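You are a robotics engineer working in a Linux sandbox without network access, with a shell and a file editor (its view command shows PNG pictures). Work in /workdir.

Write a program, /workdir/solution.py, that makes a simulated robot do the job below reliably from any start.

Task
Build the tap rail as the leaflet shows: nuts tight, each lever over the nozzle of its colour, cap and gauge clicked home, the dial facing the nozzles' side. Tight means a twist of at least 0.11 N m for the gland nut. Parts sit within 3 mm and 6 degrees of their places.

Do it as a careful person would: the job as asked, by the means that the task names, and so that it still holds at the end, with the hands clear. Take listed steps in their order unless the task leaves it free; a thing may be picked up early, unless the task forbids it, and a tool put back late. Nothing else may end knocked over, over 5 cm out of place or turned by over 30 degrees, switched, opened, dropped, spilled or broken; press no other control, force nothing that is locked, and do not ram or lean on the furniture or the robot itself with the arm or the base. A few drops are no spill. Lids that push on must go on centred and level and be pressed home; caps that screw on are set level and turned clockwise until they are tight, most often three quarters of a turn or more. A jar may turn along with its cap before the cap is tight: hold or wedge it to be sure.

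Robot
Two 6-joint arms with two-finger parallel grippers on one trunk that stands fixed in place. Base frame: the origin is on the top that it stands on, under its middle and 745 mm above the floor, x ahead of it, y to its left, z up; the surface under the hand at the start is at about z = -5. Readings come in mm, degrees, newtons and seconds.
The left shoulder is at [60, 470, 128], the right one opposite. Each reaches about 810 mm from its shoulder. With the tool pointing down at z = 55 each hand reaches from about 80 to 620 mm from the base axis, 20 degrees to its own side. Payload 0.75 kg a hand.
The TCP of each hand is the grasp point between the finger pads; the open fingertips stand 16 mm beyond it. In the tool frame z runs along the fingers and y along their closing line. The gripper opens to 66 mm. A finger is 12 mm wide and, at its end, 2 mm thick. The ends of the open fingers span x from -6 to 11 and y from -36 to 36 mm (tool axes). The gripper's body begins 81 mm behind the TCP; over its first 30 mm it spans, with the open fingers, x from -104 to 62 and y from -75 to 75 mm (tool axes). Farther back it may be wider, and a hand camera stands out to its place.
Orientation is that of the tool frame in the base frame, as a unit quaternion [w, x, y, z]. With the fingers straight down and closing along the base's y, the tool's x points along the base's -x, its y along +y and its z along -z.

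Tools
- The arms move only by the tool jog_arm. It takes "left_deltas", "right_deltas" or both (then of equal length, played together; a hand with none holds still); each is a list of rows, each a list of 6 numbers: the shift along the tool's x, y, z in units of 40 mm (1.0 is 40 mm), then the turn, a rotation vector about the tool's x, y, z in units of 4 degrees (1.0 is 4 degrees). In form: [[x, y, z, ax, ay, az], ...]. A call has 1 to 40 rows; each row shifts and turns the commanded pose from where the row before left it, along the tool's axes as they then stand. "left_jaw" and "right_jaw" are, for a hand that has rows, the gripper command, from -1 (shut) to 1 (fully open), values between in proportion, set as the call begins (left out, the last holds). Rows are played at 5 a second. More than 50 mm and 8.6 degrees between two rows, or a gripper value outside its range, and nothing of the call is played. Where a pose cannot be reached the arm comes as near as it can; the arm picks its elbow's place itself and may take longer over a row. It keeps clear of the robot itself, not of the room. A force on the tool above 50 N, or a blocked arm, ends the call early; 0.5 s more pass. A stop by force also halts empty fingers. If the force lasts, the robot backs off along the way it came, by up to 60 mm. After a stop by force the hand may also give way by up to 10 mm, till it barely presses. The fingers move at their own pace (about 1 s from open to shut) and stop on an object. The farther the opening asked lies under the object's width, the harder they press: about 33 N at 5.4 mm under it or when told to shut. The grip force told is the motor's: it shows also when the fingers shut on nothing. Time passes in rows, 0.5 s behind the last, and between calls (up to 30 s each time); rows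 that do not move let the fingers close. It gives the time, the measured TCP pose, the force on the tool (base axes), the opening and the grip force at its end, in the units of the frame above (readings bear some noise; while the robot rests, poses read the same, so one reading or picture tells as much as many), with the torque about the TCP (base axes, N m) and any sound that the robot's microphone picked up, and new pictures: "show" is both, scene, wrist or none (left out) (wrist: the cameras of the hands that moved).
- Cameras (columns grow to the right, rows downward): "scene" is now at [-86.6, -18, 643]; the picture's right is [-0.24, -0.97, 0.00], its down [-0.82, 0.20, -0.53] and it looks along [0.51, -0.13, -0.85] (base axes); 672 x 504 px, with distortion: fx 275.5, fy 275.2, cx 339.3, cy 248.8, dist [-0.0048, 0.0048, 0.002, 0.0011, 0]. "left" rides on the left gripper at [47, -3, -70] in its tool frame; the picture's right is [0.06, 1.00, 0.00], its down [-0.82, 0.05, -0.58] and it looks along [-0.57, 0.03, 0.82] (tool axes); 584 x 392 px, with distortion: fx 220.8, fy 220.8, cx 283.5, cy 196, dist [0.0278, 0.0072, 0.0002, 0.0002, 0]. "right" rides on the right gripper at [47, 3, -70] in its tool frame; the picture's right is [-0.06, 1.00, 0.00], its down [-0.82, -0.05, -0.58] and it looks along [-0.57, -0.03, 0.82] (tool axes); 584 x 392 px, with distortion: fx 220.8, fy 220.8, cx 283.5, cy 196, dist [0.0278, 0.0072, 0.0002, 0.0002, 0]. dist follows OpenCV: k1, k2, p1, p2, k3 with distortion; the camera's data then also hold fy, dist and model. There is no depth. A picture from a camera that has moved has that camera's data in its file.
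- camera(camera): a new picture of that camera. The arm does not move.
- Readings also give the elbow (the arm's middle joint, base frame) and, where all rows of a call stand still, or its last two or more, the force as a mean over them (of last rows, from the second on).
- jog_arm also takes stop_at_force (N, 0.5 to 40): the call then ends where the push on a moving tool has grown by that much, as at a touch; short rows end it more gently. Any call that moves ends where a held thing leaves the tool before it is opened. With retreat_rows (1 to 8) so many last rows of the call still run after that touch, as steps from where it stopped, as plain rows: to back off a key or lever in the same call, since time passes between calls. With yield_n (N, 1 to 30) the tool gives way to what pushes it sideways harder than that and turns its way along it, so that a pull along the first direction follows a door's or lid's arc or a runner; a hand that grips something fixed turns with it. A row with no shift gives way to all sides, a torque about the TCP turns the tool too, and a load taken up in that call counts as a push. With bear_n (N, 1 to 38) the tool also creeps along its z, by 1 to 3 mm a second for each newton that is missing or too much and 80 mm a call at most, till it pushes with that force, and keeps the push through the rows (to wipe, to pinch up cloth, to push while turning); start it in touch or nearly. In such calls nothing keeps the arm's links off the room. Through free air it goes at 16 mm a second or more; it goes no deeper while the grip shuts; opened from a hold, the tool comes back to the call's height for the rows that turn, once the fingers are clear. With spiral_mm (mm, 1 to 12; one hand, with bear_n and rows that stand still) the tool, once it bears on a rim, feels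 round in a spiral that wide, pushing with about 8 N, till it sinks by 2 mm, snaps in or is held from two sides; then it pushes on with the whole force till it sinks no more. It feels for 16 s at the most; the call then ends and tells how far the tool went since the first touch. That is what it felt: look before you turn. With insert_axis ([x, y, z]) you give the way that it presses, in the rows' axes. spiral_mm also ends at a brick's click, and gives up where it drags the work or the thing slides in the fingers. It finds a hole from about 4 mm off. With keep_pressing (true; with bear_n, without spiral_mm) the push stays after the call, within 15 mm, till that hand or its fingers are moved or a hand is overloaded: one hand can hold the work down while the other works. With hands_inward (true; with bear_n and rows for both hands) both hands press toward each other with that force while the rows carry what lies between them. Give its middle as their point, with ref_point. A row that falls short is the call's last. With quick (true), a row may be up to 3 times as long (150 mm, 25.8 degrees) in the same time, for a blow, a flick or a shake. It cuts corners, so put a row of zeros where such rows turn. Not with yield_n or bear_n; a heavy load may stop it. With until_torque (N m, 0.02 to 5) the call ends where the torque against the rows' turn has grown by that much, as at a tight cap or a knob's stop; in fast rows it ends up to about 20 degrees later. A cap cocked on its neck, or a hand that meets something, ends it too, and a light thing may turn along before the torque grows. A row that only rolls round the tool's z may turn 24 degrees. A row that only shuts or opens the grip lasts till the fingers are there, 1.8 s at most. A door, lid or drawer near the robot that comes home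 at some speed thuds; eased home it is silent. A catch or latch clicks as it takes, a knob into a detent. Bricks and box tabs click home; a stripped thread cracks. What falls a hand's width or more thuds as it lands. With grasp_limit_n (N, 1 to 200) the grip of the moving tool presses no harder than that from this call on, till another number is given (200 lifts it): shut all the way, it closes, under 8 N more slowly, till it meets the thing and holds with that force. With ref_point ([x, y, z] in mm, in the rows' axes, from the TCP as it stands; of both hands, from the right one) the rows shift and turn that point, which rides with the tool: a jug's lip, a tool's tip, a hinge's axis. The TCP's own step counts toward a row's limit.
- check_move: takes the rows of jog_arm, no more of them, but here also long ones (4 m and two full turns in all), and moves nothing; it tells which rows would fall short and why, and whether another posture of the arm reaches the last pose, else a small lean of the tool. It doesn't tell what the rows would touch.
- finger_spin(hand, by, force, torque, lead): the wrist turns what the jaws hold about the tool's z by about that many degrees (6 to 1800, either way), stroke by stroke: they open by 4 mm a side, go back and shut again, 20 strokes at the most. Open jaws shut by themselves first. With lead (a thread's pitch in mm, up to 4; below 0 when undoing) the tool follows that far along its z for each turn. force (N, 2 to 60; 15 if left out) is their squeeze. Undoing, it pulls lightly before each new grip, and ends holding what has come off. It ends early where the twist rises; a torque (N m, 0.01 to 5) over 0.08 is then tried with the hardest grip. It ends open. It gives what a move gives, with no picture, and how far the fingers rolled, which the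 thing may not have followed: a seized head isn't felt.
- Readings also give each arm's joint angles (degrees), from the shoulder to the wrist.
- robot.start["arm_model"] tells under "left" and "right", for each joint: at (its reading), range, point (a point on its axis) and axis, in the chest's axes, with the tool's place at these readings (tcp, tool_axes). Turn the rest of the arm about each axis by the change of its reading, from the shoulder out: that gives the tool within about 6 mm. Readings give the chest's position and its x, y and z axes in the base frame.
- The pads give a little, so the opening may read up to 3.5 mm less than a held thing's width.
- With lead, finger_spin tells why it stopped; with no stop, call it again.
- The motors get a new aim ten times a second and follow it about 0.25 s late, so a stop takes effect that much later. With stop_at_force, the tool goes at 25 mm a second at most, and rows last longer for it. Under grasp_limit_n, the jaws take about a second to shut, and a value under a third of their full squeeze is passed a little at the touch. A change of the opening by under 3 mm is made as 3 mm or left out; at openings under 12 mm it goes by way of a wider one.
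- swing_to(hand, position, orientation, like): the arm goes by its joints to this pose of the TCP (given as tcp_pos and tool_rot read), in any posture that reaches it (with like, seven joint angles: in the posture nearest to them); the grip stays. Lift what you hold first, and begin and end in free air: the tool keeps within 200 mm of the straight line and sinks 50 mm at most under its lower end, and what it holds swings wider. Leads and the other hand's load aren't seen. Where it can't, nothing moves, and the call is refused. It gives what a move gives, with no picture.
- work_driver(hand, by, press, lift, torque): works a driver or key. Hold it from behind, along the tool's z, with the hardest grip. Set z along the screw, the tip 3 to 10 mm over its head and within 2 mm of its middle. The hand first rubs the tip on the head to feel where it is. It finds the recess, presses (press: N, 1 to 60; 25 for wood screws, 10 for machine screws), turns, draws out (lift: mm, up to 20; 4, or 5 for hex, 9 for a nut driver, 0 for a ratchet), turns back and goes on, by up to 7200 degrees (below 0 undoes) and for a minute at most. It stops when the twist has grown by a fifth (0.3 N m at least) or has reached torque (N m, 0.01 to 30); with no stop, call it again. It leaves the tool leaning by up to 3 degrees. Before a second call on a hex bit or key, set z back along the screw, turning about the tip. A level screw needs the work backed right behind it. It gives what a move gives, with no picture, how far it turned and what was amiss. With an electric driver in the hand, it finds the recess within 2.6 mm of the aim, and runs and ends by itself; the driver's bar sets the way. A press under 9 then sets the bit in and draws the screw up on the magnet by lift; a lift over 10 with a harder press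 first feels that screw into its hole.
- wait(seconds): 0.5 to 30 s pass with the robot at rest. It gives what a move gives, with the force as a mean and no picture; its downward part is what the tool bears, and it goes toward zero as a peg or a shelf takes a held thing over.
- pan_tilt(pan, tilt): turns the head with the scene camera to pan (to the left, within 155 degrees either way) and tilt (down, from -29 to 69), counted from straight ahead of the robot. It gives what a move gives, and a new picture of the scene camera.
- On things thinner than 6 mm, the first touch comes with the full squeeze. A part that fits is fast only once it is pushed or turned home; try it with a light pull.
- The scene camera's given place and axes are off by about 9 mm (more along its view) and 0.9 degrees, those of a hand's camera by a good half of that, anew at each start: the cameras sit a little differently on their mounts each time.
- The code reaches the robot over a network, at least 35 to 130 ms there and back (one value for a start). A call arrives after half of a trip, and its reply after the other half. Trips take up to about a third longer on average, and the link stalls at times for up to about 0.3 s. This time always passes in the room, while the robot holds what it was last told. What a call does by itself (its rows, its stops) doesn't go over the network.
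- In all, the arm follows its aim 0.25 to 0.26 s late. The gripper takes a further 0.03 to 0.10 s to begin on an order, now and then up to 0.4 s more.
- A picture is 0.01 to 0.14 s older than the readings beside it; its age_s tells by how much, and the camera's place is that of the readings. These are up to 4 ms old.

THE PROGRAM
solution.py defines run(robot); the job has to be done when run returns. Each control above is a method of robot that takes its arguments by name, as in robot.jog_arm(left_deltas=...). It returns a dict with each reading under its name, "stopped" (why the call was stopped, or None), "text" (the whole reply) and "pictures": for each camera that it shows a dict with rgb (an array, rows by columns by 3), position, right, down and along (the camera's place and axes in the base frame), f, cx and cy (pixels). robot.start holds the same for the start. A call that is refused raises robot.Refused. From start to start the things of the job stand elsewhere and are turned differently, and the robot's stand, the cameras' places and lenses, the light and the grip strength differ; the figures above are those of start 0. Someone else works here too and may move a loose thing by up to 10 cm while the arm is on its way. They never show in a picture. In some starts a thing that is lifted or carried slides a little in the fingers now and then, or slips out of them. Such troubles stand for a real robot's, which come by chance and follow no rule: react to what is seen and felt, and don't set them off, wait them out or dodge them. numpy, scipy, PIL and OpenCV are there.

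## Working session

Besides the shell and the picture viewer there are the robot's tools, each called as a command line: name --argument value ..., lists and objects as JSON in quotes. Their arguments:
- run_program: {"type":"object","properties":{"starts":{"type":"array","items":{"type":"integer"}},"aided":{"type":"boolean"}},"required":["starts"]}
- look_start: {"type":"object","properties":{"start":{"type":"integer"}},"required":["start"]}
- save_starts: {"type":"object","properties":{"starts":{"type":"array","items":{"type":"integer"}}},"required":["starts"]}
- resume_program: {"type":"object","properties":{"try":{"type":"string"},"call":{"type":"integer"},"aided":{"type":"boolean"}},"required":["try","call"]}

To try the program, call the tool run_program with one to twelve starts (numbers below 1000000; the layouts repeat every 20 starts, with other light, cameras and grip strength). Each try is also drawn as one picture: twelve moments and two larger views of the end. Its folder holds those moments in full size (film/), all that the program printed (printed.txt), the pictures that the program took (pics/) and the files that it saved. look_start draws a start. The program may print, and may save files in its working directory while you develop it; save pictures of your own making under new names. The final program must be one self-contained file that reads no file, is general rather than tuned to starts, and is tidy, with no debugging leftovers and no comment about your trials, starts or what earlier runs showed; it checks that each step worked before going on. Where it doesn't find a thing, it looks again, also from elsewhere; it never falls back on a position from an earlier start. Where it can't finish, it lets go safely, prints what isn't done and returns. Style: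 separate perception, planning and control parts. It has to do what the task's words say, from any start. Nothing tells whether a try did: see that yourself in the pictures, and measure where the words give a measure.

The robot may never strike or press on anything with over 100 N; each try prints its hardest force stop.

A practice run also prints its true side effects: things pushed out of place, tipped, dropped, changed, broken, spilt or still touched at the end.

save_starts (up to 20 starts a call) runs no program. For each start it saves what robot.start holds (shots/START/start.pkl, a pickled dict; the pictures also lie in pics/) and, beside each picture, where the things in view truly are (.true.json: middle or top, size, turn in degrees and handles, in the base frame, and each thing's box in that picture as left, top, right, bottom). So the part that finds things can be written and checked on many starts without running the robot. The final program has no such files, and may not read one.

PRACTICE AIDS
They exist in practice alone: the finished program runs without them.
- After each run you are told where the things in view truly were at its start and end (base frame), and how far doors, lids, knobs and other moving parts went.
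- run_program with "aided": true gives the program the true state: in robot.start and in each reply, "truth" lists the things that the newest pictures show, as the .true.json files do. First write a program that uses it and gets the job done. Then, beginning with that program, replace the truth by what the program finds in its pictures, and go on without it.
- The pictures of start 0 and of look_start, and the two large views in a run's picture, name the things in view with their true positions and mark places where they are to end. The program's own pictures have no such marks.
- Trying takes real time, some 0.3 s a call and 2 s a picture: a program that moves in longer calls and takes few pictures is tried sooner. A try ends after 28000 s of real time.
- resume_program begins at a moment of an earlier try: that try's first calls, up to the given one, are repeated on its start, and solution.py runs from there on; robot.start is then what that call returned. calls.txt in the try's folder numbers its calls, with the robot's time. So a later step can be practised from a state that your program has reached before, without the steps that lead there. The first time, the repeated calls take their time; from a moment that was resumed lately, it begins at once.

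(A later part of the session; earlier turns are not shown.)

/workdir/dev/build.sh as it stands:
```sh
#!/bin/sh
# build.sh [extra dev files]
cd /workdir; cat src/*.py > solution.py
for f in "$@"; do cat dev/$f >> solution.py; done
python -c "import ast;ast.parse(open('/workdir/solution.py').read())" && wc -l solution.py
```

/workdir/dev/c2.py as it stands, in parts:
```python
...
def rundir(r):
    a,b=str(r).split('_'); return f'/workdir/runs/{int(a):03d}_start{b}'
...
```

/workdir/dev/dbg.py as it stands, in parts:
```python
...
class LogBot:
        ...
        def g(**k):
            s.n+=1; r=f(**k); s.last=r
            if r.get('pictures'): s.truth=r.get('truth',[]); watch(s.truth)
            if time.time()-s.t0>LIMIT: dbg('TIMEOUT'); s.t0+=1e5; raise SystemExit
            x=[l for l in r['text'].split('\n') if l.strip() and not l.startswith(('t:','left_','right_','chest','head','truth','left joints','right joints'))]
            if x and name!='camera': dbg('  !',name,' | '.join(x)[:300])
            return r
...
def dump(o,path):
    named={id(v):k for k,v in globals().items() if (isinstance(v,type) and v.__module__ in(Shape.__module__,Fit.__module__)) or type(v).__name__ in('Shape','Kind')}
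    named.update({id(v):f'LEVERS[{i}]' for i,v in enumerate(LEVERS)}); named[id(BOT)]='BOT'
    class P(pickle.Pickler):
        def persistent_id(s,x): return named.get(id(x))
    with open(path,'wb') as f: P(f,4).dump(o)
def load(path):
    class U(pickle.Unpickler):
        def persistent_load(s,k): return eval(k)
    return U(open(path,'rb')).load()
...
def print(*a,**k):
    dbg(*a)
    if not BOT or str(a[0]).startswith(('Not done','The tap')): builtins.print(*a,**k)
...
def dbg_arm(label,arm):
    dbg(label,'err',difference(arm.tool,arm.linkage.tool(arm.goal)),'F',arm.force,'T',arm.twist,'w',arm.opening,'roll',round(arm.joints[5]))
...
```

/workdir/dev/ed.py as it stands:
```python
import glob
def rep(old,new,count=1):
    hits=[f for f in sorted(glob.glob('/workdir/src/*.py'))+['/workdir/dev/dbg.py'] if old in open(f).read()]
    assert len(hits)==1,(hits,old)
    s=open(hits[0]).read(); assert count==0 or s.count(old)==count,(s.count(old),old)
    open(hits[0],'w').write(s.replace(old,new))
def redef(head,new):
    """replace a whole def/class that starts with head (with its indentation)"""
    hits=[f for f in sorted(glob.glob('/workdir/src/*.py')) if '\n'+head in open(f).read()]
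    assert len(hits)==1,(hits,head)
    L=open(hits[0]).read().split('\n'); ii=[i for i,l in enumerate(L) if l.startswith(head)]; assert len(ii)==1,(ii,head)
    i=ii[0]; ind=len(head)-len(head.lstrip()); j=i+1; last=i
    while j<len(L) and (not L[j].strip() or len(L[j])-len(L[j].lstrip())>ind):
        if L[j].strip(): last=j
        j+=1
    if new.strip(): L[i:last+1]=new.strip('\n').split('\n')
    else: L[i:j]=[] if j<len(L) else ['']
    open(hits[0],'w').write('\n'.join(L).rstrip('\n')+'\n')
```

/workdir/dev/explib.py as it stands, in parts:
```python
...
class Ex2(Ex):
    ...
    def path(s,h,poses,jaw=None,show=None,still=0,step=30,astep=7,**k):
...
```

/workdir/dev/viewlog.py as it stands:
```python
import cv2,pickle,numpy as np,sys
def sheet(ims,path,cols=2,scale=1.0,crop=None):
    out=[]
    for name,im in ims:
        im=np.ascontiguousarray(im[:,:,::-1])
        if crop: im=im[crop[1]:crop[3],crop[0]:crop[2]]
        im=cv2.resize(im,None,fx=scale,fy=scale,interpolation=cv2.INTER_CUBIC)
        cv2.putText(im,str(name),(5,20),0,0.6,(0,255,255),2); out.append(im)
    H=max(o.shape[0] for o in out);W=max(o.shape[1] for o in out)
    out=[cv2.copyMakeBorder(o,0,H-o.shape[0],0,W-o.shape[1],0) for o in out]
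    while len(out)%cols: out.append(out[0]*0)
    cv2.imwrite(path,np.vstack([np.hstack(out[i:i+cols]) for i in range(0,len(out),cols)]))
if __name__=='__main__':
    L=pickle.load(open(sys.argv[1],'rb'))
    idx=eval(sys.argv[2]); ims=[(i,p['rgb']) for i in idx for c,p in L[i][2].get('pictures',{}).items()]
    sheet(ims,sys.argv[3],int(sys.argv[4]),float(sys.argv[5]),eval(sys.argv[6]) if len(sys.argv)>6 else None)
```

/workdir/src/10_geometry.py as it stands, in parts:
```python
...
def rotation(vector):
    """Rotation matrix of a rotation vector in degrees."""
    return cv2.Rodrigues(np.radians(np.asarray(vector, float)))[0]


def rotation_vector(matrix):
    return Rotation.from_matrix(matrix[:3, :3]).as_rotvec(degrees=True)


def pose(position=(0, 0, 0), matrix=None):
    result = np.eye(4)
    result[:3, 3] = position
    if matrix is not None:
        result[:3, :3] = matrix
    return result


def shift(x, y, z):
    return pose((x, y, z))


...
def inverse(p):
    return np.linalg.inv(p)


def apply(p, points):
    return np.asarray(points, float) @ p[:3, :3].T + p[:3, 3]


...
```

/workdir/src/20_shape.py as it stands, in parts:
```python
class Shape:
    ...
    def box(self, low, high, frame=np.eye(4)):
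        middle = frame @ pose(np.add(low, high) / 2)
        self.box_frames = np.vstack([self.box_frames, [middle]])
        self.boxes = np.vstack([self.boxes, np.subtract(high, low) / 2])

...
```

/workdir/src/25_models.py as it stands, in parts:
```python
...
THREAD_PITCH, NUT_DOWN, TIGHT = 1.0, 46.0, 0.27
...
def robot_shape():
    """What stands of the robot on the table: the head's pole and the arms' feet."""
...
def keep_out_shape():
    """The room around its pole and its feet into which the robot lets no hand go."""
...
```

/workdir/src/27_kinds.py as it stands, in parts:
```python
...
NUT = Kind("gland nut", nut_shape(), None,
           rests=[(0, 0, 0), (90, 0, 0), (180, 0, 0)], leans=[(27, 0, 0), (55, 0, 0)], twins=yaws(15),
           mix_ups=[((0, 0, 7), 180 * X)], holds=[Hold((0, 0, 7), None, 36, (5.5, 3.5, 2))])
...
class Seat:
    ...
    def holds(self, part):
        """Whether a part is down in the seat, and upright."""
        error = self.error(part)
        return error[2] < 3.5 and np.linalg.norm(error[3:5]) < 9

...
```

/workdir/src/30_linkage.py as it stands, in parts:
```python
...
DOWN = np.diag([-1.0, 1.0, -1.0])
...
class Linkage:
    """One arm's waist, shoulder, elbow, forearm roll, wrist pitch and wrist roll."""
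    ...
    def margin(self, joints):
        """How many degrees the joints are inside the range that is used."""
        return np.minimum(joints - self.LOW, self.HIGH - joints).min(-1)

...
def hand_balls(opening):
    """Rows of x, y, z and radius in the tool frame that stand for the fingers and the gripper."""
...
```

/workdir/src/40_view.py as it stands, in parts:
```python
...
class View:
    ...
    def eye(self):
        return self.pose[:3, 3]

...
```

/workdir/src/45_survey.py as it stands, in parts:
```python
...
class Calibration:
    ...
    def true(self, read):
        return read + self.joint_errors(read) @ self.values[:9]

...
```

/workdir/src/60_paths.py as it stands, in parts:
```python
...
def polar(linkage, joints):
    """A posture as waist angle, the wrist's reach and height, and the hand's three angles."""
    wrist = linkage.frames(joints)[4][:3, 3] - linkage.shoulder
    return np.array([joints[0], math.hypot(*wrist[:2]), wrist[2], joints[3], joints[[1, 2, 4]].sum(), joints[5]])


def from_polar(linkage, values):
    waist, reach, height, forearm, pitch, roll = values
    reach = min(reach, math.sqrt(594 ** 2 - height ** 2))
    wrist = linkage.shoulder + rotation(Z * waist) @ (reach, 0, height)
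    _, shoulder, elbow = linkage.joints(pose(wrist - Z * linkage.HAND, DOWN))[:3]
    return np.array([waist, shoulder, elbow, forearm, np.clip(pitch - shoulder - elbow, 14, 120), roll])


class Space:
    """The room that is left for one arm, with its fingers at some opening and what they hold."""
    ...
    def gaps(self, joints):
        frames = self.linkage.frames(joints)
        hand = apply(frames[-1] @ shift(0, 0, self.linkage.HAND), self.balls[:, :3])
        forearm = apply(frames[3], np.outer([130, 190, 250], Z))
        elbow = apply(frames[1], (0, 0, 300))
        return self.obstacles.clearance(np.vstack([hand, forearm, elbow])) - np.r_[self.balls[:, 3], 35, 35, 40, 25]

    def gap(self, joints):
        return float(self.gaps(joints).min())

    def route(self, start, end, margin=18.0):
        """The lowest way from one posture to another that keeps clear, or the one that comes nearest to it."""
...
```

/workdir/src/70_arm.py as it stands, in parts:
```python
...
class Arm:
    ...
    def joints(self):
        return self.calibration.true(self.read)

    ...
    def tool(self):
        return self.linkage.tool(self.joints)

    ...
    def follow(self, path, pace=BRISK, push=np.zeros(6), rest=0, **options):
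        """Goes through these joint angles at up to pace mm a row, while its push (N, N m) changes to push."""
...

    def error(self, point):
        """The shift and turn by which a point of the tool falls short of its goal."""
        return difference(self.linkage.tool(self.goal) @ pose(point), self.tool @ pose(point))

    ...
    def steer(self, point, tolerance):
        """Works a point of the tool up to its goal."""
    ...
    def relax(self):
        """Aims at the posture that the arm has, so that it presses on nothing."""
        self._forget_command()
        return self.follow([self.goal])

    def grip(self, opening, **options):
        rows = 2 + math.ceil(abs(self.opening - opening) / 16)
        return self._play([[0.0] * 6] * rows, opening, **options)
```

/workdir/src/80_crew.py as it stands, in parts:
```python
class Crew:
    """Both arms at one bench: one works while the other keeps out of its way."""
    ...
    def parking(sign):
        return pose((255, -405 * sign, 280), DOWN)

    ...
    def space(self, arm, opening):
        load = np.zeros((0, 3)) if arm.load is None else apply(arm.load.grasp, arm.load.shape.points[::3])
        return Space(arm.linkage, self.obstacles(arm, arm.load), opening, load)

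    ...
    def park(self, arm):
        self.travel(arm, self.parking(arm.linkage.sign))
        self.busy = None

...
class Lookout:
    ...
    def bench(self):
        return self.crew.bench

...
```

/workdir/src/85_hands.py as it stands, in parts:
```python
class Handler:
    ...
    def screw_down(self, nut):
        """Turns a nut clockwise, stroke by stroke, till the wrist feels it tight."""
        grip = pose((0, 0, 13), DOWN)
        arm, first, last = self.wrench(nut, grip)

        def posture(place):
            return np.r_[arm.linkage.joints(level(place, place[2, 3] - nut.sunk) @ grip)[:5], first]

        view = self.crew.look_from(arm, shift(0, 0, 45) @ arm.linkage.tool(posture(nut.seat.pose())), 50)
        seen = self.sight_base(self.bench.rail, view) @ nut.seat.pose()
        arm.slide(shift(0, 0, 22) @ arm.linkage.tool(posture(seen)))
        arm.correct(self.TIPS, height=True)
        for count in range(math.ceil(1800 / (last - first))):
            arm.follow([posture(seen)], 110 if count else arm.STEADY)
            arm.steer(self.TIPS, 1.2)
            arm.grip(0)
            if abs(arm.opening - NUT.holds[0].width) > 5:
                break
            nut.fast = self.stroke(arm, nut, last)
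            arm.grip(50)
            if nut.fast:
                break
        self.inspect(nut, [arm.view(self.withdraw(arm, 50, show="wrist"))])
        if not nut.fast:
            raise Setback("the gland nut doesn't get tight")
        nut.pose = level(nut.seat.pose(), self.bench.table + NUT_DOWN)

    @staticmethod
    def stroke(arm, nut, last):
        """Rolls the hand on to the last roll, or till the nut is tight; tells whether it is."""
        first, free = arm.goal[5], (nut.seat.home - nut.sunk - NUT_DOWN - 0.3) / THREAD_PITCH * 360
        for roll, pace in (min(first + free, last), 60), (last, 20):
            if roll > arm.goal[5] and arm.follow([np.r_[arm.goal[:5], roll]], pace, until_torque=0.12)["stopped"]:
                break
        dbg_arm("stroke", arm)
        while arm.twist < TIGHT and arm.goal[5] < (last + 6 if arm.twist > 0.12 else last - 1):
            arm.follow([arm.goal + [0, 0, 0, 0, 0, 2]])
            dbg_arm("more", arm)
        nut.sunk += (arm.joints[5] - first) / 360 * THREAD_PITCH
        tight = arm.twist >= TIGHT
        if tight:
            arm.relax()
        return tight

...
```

```bash
cd /workdir/dev && cat > /tmp/e.py <<'E'
from ed import *
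rep("""        for count in range(math.ceil(1800 / (last - first))):
            arm.follow([posture(seen)], 110 if count else arm.STEADY)
            arm.steer(self.TIPS, 1.2)
            arm.grip(0)
            if abs(arm.opening - NUT.holds[0].width) > 5:
                break
            nut.fast = self.stroke(arm, nut, last)
            arm.grip(50)
            if nut.fast:
                break
""","""        for _ in range(math.ceil(1800 / (last - first))):
            arm.follow([posture(seen)], arm.STEADY)
            arm.steer(self.TIPS, 1.2)
            arm.grip(0)
            if abs(arm.opening - NUT.holds[0].width) > 5:
                break
            arm.relax()
            nut.fast = self.stroke(arm, nut, last)
            arm.relax()
            arm.grip(50)
            if nut.fast:
                break
            arm.roll(first, 110)
""")
redef('    def stroke(','''
    def stroke(arm, nut, last):
        """Rolls the hand on to the last roll, or till the nut is tight; tells whether it is."""
        first, free = arm.goal[5], (nut.seat.home - nut.sunk - NUT_DOWN - 0.3) / THREAD_PITCH * 360
        for roll, pace in (min(first + free, last), 60), (last, 20):
            if roll > arm.goal[5] and arm.roll(roll, pace, until_torque=0.12)["stopped"]:
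                break
        dbg_arm("stroke", arm)
        while arm.twist < TIGHT and arm.goal[5] < (last + 6 if arm.twist > 0.12 else last - 1):
            arm.roll(arm.goal[5] + 1.2, 20)
            dbg_arm("more", arm)
        nut.sunk += (arm.joints[5] - first) / 360 * THREAD_PITCH
        return arm.twist >= TIGHT
''')
rep('''    def error(self, point):
        """The shift and turn by which a point of the tool''','''    def roll(self, angle, pace, **options):
        """Turns the last joint alone to this angle."""
        return self.follow([np.r_[self.goal[:5], angle]], pace, **options)

    def error(self, point):
        """The shift and turn by which a point of the tool''')
E
PYTHONPATH=. python3 /tmp/e.py; cat > x8.py <<'E'


import pickle,time
def run(robot):
    crew=Crew(robot); out=[]; t0=time.time(); rng=np.random.default_rng(2)
    def row(a,b):
        s=inverse(a)@b; return np.r_[s[:3,3]/40,rotation_vector(s)/4].tolist()
    for side,opening in ('left',30),('right',52):
      arm=crew.arms[side]; lk=arm.linkage; crew.park(arm); arm.grip(opening)
      cur=lk.tool(arm.aim); ob=robot_shape(); ob.box((-999,-999,-99),(999,999,0)); sp=Space(lk,ob,opening); n=0
      while n<700 and time.time()-t0<900:
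        p=lk.shoulder*[1,1,0]+[rng.uniform(-60,200),rng.uniform(-200,200),20]
        if np.abs(p-lk.shoulder)[:2].max()<108: continue
        if n%10==0: p=np.array([rng.uniform(40,160),rng.uniform(-130,130),20])
        a=rng.uniform(0,2*np.pi); T=pose(p,rotation(np.array([np.cos(a),np.sin(a),0])*rng.uniform(0,50))@rotation(Z*rng.uniform(0,360))@DOWN)
        H=shift(0,0,120)@T
        if min(lk.margin(lk.joints(T)),lk.margin(lk.joints(H)))<0 or not 0<sp.gap(lk.joints(T)) or sp.gap(lk.joints(H))<0: continue
        if Space(lk,keep_out_shape(),opening).gap(lk.joints(T))>25: continue
        q0,q1=arm.aim,lk.joints(H); P=[cur]+[lk.tool(q0+(q1-q0)*s) for s in(.25,.5,.75,1)]+[shift(0,0,z)@T for z in range(115,-1,-5)]
        r=robot.check_move(**{side+'_deltas':[row(a,b) for a,b in zip(P,P[1:])]})
        txt=' | '.join(l for l in r['text'].split('\n') if l.strip() and not l.startswith(('t:','left_','right_','chest','head','truth')))
        out.append((side,opening,T,txt)); n+=1
    pickle.dump(out,open('cm.pkl','wb')); print(len(out),time.time()-t0)
E
cd /workdir && sh dev/build.sh x8.py
```

```text
2532 solution.py
```

run_program --starts '[0]' --aided true

```text
start 0: the program ran to its end; ended at 77 s after 1406 calls; force stops 0; side effects: none; picture: runs/029_start0/film.png
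truly, at the start (base frame, mm): tap rail middle [255.0, -63.0, 22.0], turned 158.0 degrees; taper plug middle [369.0, 226.0, 32.0], turned 14.0 degrees; red tap lever middle [239.0, -352.0, 12.0], turned 134.0 degrees; taper plug middle [187.0, 124.0, 32.0], turned -41.0 degrees; yellow tap lever middle [336.0, -438.0, 11.0], turned 45.0 degrees; taper plug middle [358.0, 332.0, 22.0], turned -125.0 degrees; blue tap lever middle [303.0, -324.0, 12.0], turned -6.0 degrees; gland nut middle [357.0, 129.0, 12.0], turned 130.0 degrees; gland nut middle [246.0, 317.0, 12.0], turned -12.0 degrees; gland nut middle [265.0, 168.0, 12.0], turned -83.0 degrees; blanking cap middle [198.0, 294.0, 15.0], turned 74.0 degrees; pressure gauge middle [282.0, -255.0, 16.0], turned 65.0 degrees; tap rail parts board middle [260.0, 221.0, 8.0], turned -89.0 degrees; tap rail leaflet middle [528.0, -64.0, 127.0], turned -87.0 degrees; tap rail parts board middle [274.0, -347.0, 7.0], turned -75.0 degrees
truly, at the end (base frame, mm): tap rail middle [255.0, -63.0, 22.0], turned 158.0 degrees; taper plug middle [369.0, 226.0, 32.0], turned 14.0 degrees; red tap lever middle [239.0, -352.0, 12.0], turned 134.0 degrees; taper plug middle [187.0, 124.0, 32.0], turned -41.0 degrees; yellow tap lever middle [336.0, -438.0, 11.0], turned 45.0 degrees; taper plug middle [358.0, 332.0, 22.0], turned -125.0 degrees; blue tap lever middle [303.0, -324.0, 12.0], turned -6.0 degrees; gland nut middle [357.0, 129.0, 12.0], turned 130.0 degrees; gland nut middle [246.0, 317.0, 12.0], turned -12.0 degrees; gland nut middle [265.0, 168.0, 12.0], turned -83.0 degrees; blanking cap middle [198.0, 294.0, 15.0], turned 74.0 degrees; pressure gauge middle [282.0, -255.0, 16.0], turned 65.0 degrees;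 tap rail parts board middle [274.0, -347.0, 7.0], turned -75.0 degrees; tap rail parts board middle [260.0, 221.0, 8.0], turned -89.0 degrees
1400 136.49345779418945
```

```bash
cd /workdir/dev && cat > j5.py <<'E'
from c2 import *
import re
from scipy.optimize import minimize
np.set_printoptions(precision=0)
O=pickle.load(open('/workdir/runs/029_start0/cm.pkl','rb'))
D=[];P=[]
for side,op,T,t in O:
    rows=[int(x) for x in re.findall(r'row (\d+): the arm would meet',t)]; lk=Linkage(side); L=D if abs(T[1,3])>200 else P
    if rows:
        if min(rows)<=4: continue
        z=120-5*(min(rows)-4); L+=[(lk,op,shift(0,0,z)@T,1),(lk,op,shift(0,0,z+8)@T,0)]
    elif 'every' in t: L.append((lk,op,T,0))
print(len(D),sum(d[3] for d in D),len(P),sum(d[3] for d in P))
y=np.array([d[3] for d in D])
for useop in (0,1):
  B=np.array([np.c_[apply(T,hand_balls(op if useop else 66)[:,:3])-lk.shoulder*[1,1,0],hand_balls(66)[:,3]] for lk,op,T,_ in D])[:,np.r_[0:24,48:60:2,180:216]]
  def gap(p):
    r,h,c,r2,h2,m=p
    q=np.abs(B[...,:2])-(r-c); d=np.linalg.norm(q.clip(0),axis=-1)+np.minimum(q.max(-1),0)-c
    f=lambda a,b:np.hypot(a.clip(0),b.clip(0))+np.minimum(np.maximum(a,b),0)
    return (np.minimum(f(d,B[...,2]-h),f(np.hypot(B[...,0],B[...,1])-r2,B[...,2]-h2))-B[...,3]-m).min(1)
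  loss=lambda p:np.minimum(np.logaddexp(0,(2*y-1)*gap(p)/2.5),8).sum()
  for p0 in([105,75,50,60,160,5],[70,40,40,30,130,40]):
    r=minimize(loss,p0,method='Nelder-Mead',options=dict(maxfev=600,initial_simplex=np.vstack([p0,p0+10*np.eye(6)]))); g=gap(r.x); print(useop,r.x,round(r.fun),np.percentile(g[y==1],[50,90,97,100]),np.percentile(g[y==0],[0,3,10]))
for lk,op,T,b in P:
    if b: sp=Space(lk,robot_shape(),op); g=sp.gaps(lk.joints(T)); print('pole',T[:3,3],round(g.min()),g.argmin()-len(sp.balls))
E
python3 j5.py
```

```text
1503 243 140 0Traceback (most recent call last):
  File "/workdir/dev/j5.py", line 16, in <module>
    B=np.array([np.c_[apply(T,hand_balls(op if useop else 66)[:,:3])-lk.shoulder*[1,1,0],hand_balls(66)[:,3]] for lk,op,T,_ in D])[:,np.r_[0:24,48:60:2,180:216]]
      ~~~~~~~~~~~~~~~~~~~~~~~~~~~~~~~~~~~~~~~~~~~~~~~~~~~~~~~~~~~~~~~~~~~~~~~~~~~~~~~~~~~~~~~~~~~~~~~~~~~~~~~~~~~~~~~~~~~~~~~~~~~~^^^^^^^^^^^^^^^^^^^^^^^^^^^^^^^
IndexError: index 211 is out of bounds for axis 1 with size 211
```

```bash
cd /workdir/dev && sed -i 's/180:216/136:156:2,180:211/' j5.py && python3 j5.py
```

```text
1503 243 140 0
0 [105.  84.  82.  82. 162.  -1.] 673 [ 2.  9. 14. 20.] [-10.  -4.  -0.]
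0 [104.  83.  78.  80. 163.   1.] 675 [ 2. 10. 14. 20.] [-11.  -4.  -0.]
1 [106.  75.  91.  74. 155.   8.] 686 [ 2. 10. 14. 21.] [-16.  -4.  -0.]
1 [106.  75.  90.  74. 155.   8.] 686 [ 2. 10. 14. 21.] [-16.  -4.  -0.]
```

```bash
cd /workdir/dev && cat > r1.py <<'E'
from c2 import *
def ck(r,n):
    f=max((int(os.path.basename(x)[2:-4]),x) for x in glob.glob(rundir(r)+'/ck*.pkl') if int(os.path.basename(x)[2:-4])<=n)[1]
    return load(f)[1]
def at(r,n,arm):
    J=np.load(rundir(r)+'/jlog.npy'); x=J[(J[:,0]<=n)&(J[:,1]==arm.linkage.sign)][-1]; return arm.calibration.true(x[9:15])
if __name__=='__main__':
  job=ck('27_4',382); arm=job.crew.arms['right']; q=at('27_4',382,arm); e=arm.linkage.joints(job.crew.parking(1)); sp=job.crew.space(arm,66)
  print(q,e,arm.linkage.tool(q)[:3,3],sp.gap(q),sp.gap(e),polar(arm.linkage,q),polar(arm.linkage,e))
  a,b=polar(arm.linkage,q),polar(arm.linkage,e)
  for h in range(0,200,15):
    j=from_polar(arm.linkage,a+[0,0,h,0,0,0]); g=sp.gaps(j); print(h,j,g.min().round(),g.argmin()-len(sp.balls),apply(inverse(job.crew.bench.frame),arm.linkage.tool(j)[:3,3]))
  print(sp.route(q,e) is None)
E
python3 r1.py; awk '$1>=364 && $1<=384' ../runs/027_start4/log.txt | cut -c1-170 | grep -v "  low"; awk '$1>=137 && $1<=160' ../runs/027_start7/log.txt | cut -c1-170| grep -v "  low"
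```

```text
[ 70.45  43.25  67.57  49.48  68.28 -99.35] [ 18.43 -28.15 106.83   0.   101.32  18.43] [113.09 101.03  59.87] 15.16098048217669 91.32654867827932 [ 70.45 529.66  70.8   49.48 179.1  -99.35] [ 18.43 205.55 351.7    0.   180.    18.43]
0 [ 70.45  43.25  67.57  49.48  68.28 -99.35] 15.0 -9 [-158.72   38.9    69.14]
15 [ 70.45  42.1   66.69  49.48  70.32 -99.35] 22.0 -9 [-161.01   37.5    85.76]
30 [ 70.45  41.05  65.62  49.48  72.44 -99.35] 32.0 -9 [-163.23   35.89  102.29]
45 [ 70.45  40.11  64.36  49.48  74.63 -99.35] 45.0 -9 [-165.36   34.06  118.71]
60 [ 70.45  39.29  62.9   49.48  76.91 -99.35] 49.0 -120 [-167.37   32.    134.99]
75 [ 70.45  38.6   61.23  49.48  79.27 -99.35] 47.0 -160 [-169.24   29.71  151.12]
90 [ 70.45  38.04  59.33  49.48  81.73 -99.35] 44.0 -160 [-170.94   27.18  167.05]
105 [ 70.45  37.64  57.17  49.48  84.3  -99.35] 42.0 -160 [-172.44   24.4   182.76]
120 [ 70.45  37.4   54.72  49.48  86.98 -99.35] 41.0 -160 [-173.71   21.36  198.2 ]
135 [ 70.45  37.34  51.95  49.48  89.81 -99.35] 39.0 -208 [-174.71   18.06  213.34]
150 [ 70.45  37.52  48.78  49.48  92.81 -99.35] 37.0 -208 [-175.37   14.46  228.12]
165 [ 70.45  37.96  45.11  49.48  96.03 -99.35] 35.0 -208 [-175.62   10.53  242.45]
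180 [ 70.45  38.77  40.77  49.48  99.57 -99.35] 34.0 -208 [-175.33    6.22  256.23]
195 [ 70.45  40.12  35.39  49.48 103.59 -99.35] 34.0 -208 [-174.28    1.36  269.23]
False
364 inspect gland nut q 0.77 106 [-0.1 0.4 -1.6 1.2 0.9 -0.6] yaw31 tilt1 T[-0.0 -1.4 -1.4] yaw13 tilt0
364 sits gland nut [0.0 0.2 -0.3 0.8 -0.2 -1.0]
364 ===== red lever over its nozzle real 716 cpu 107 sim 800.4
366 inspect taper plug q 0.83 75 [-0.9 -0.4 -0.0 -0.3 -0.0 -179.2] yaw-148 tilt0 T[-0.1 -1.1 0.9] yaw-148 tilt0
366 sits taper plug [-0.4 0.0 -0.2 -0.1 0.4 -0.5]
366 MOVE red lever [202.5 -346.0 1.4] right hold (0 -18 7) tilts 40 50 open 66.00 to [46.7 115.2 -9.3] table cost 10.34 cpu 108
368 locate red lever q 0.85 163 [-1.6 -0.2 -1.1 -0.7 0.2 0.3] yaw169 tilt91 T[0.8 -2.1 1.0] yaw-19 tilt90
369 locate red lever q 0.80 174 [0.8 -0.3 0.5 -0.3 -0.0 0.1] yaw173 tilt91 T[-0.1 -1.8 0.6] yaw-19 tilt90
372 reached err [1.0 0.6 -0.3 -0.4 1.2 -0.3] F [0.7 3.7 6.7] T 0.05 w 65.80 roll -17
374 in hand red lever q 0.81 185 [0.4 -0.0 -1.0 0.3 -0.1 0.0] yaw166 tilt90 T[-1.0 -3.6 0.6] yaw-21 tilt90
375 in hand red lever q 0.97 244 [-1.5 0.2 2.5 -0.1 -3.5 0.4] yaw150 tilt3 T[1.5 -3.6 2.6] yaw-30 tilt179
382 locate red lever q 1.00 212 [4.2 -0.7 -1.3 0.1 0.2 -0.4] yaw150 tilt0 T[0.0 -3.0 2.6] yaw-30 tilt180
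382 MOVE red lever [58.8 127.9 -3.6] left hold (0 0 7) tilts 0 0 open 35.90 to [230.3 46.2 62.7] seat cost 1.94 cpu 109
382 red lever over its nozzle: no free way for the right arm
382 SETBACK travel < park < travel < look_from < reach < grasp < pick < bring < advance < do
383 base s 0.70 1662 [0.4 -0.6 0.1 -0.3 -0.2 -0.3]
383 inspect taper plug q 0.84 51 [0.3 0.1 0.0 -1.0 -0.3 -179.0] yaw32 tilt0 T[-0.5 -0.7 0.9] yaw-148 tilt0
383 sits taper plug [-0.2 -0.0 -0.1 0.3 0.2 0.5]
383 MOVE red lever [58.8 127.9 -3.6] left hold (0 0 7) tilts 0 0 open 35.90 to [230.5 45.9 62.7] seat cost 4.94 cpu 109
137 inspect taper plug q 0.77 73 [-2.5 2.4 -2.4 0.0 0.9 176.9] yaw79 tilt0 T[-1.5 1.1 5.1] yaw84 tilt0
137 sits taper plug [-0.5 -0.0 -0.3 -0.3 0.3 -3.4]
137 ===== plug of the blue tap real 352 cpu 88 sim 371.7
137 MOVE taper plug [469.0 225.1 0.2] left hold (0 0 36) tilts 22 70 open 20 to [127.0 -55.2 -9.3] table cost 12.16 cpu 89
139 locate taper plug q 0.74 143 [-1.0 -0.8 -1.2 87.7 -19.6 5.6] yaw-100 tilt87 T[-5.6 3.8 5.5] yaw-106 tilt87
140 locate taper plug q 0.74 156 [0.1 0.2 -0.2 87.7 -19.8 4.4] yaw73 tilt87 T[-5.7 4.0 5.7] yaw-106 tilt87
146 reached err [-1.6 1.0 -0.6 -0.1 0.2 0.0] F [-2.1 1.5 5.2] T -0.08 w 18.90 roll -4
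148 in hand taper plug q 0.65 124 [-0.3 -0.1 0.2 -5.8 0.1 -2.0] yaw74 tilt87 T[-5.6 2.2 5.3] yaw-106 tilt86
148 plug of the blue tap: no free way for the left arm
148 SETBACK travel < look_from < put < bring < advance < do
151 in hand taper plug q 0.69 137 [0.3 0.0 -0.9 0.8 1.4 0.2] yaw-61 tilt2 T[-2.7 0.7 5.4] yaw121 tilt1
159 locate taper plug q 0.86 173 [-1.5 -7.5 0.1 0.1 0.1 72.7] yaw13 tilt0 T[-0.6 2.4 4.7] yaw122 tilt0
159 MOVE taper plug [147.6 -3.4 7.4] right hold (0 0 36) tilts 0 0 open 28 to [321.3 -131.8 19.7] seat cost 0.23 cpu 91
```

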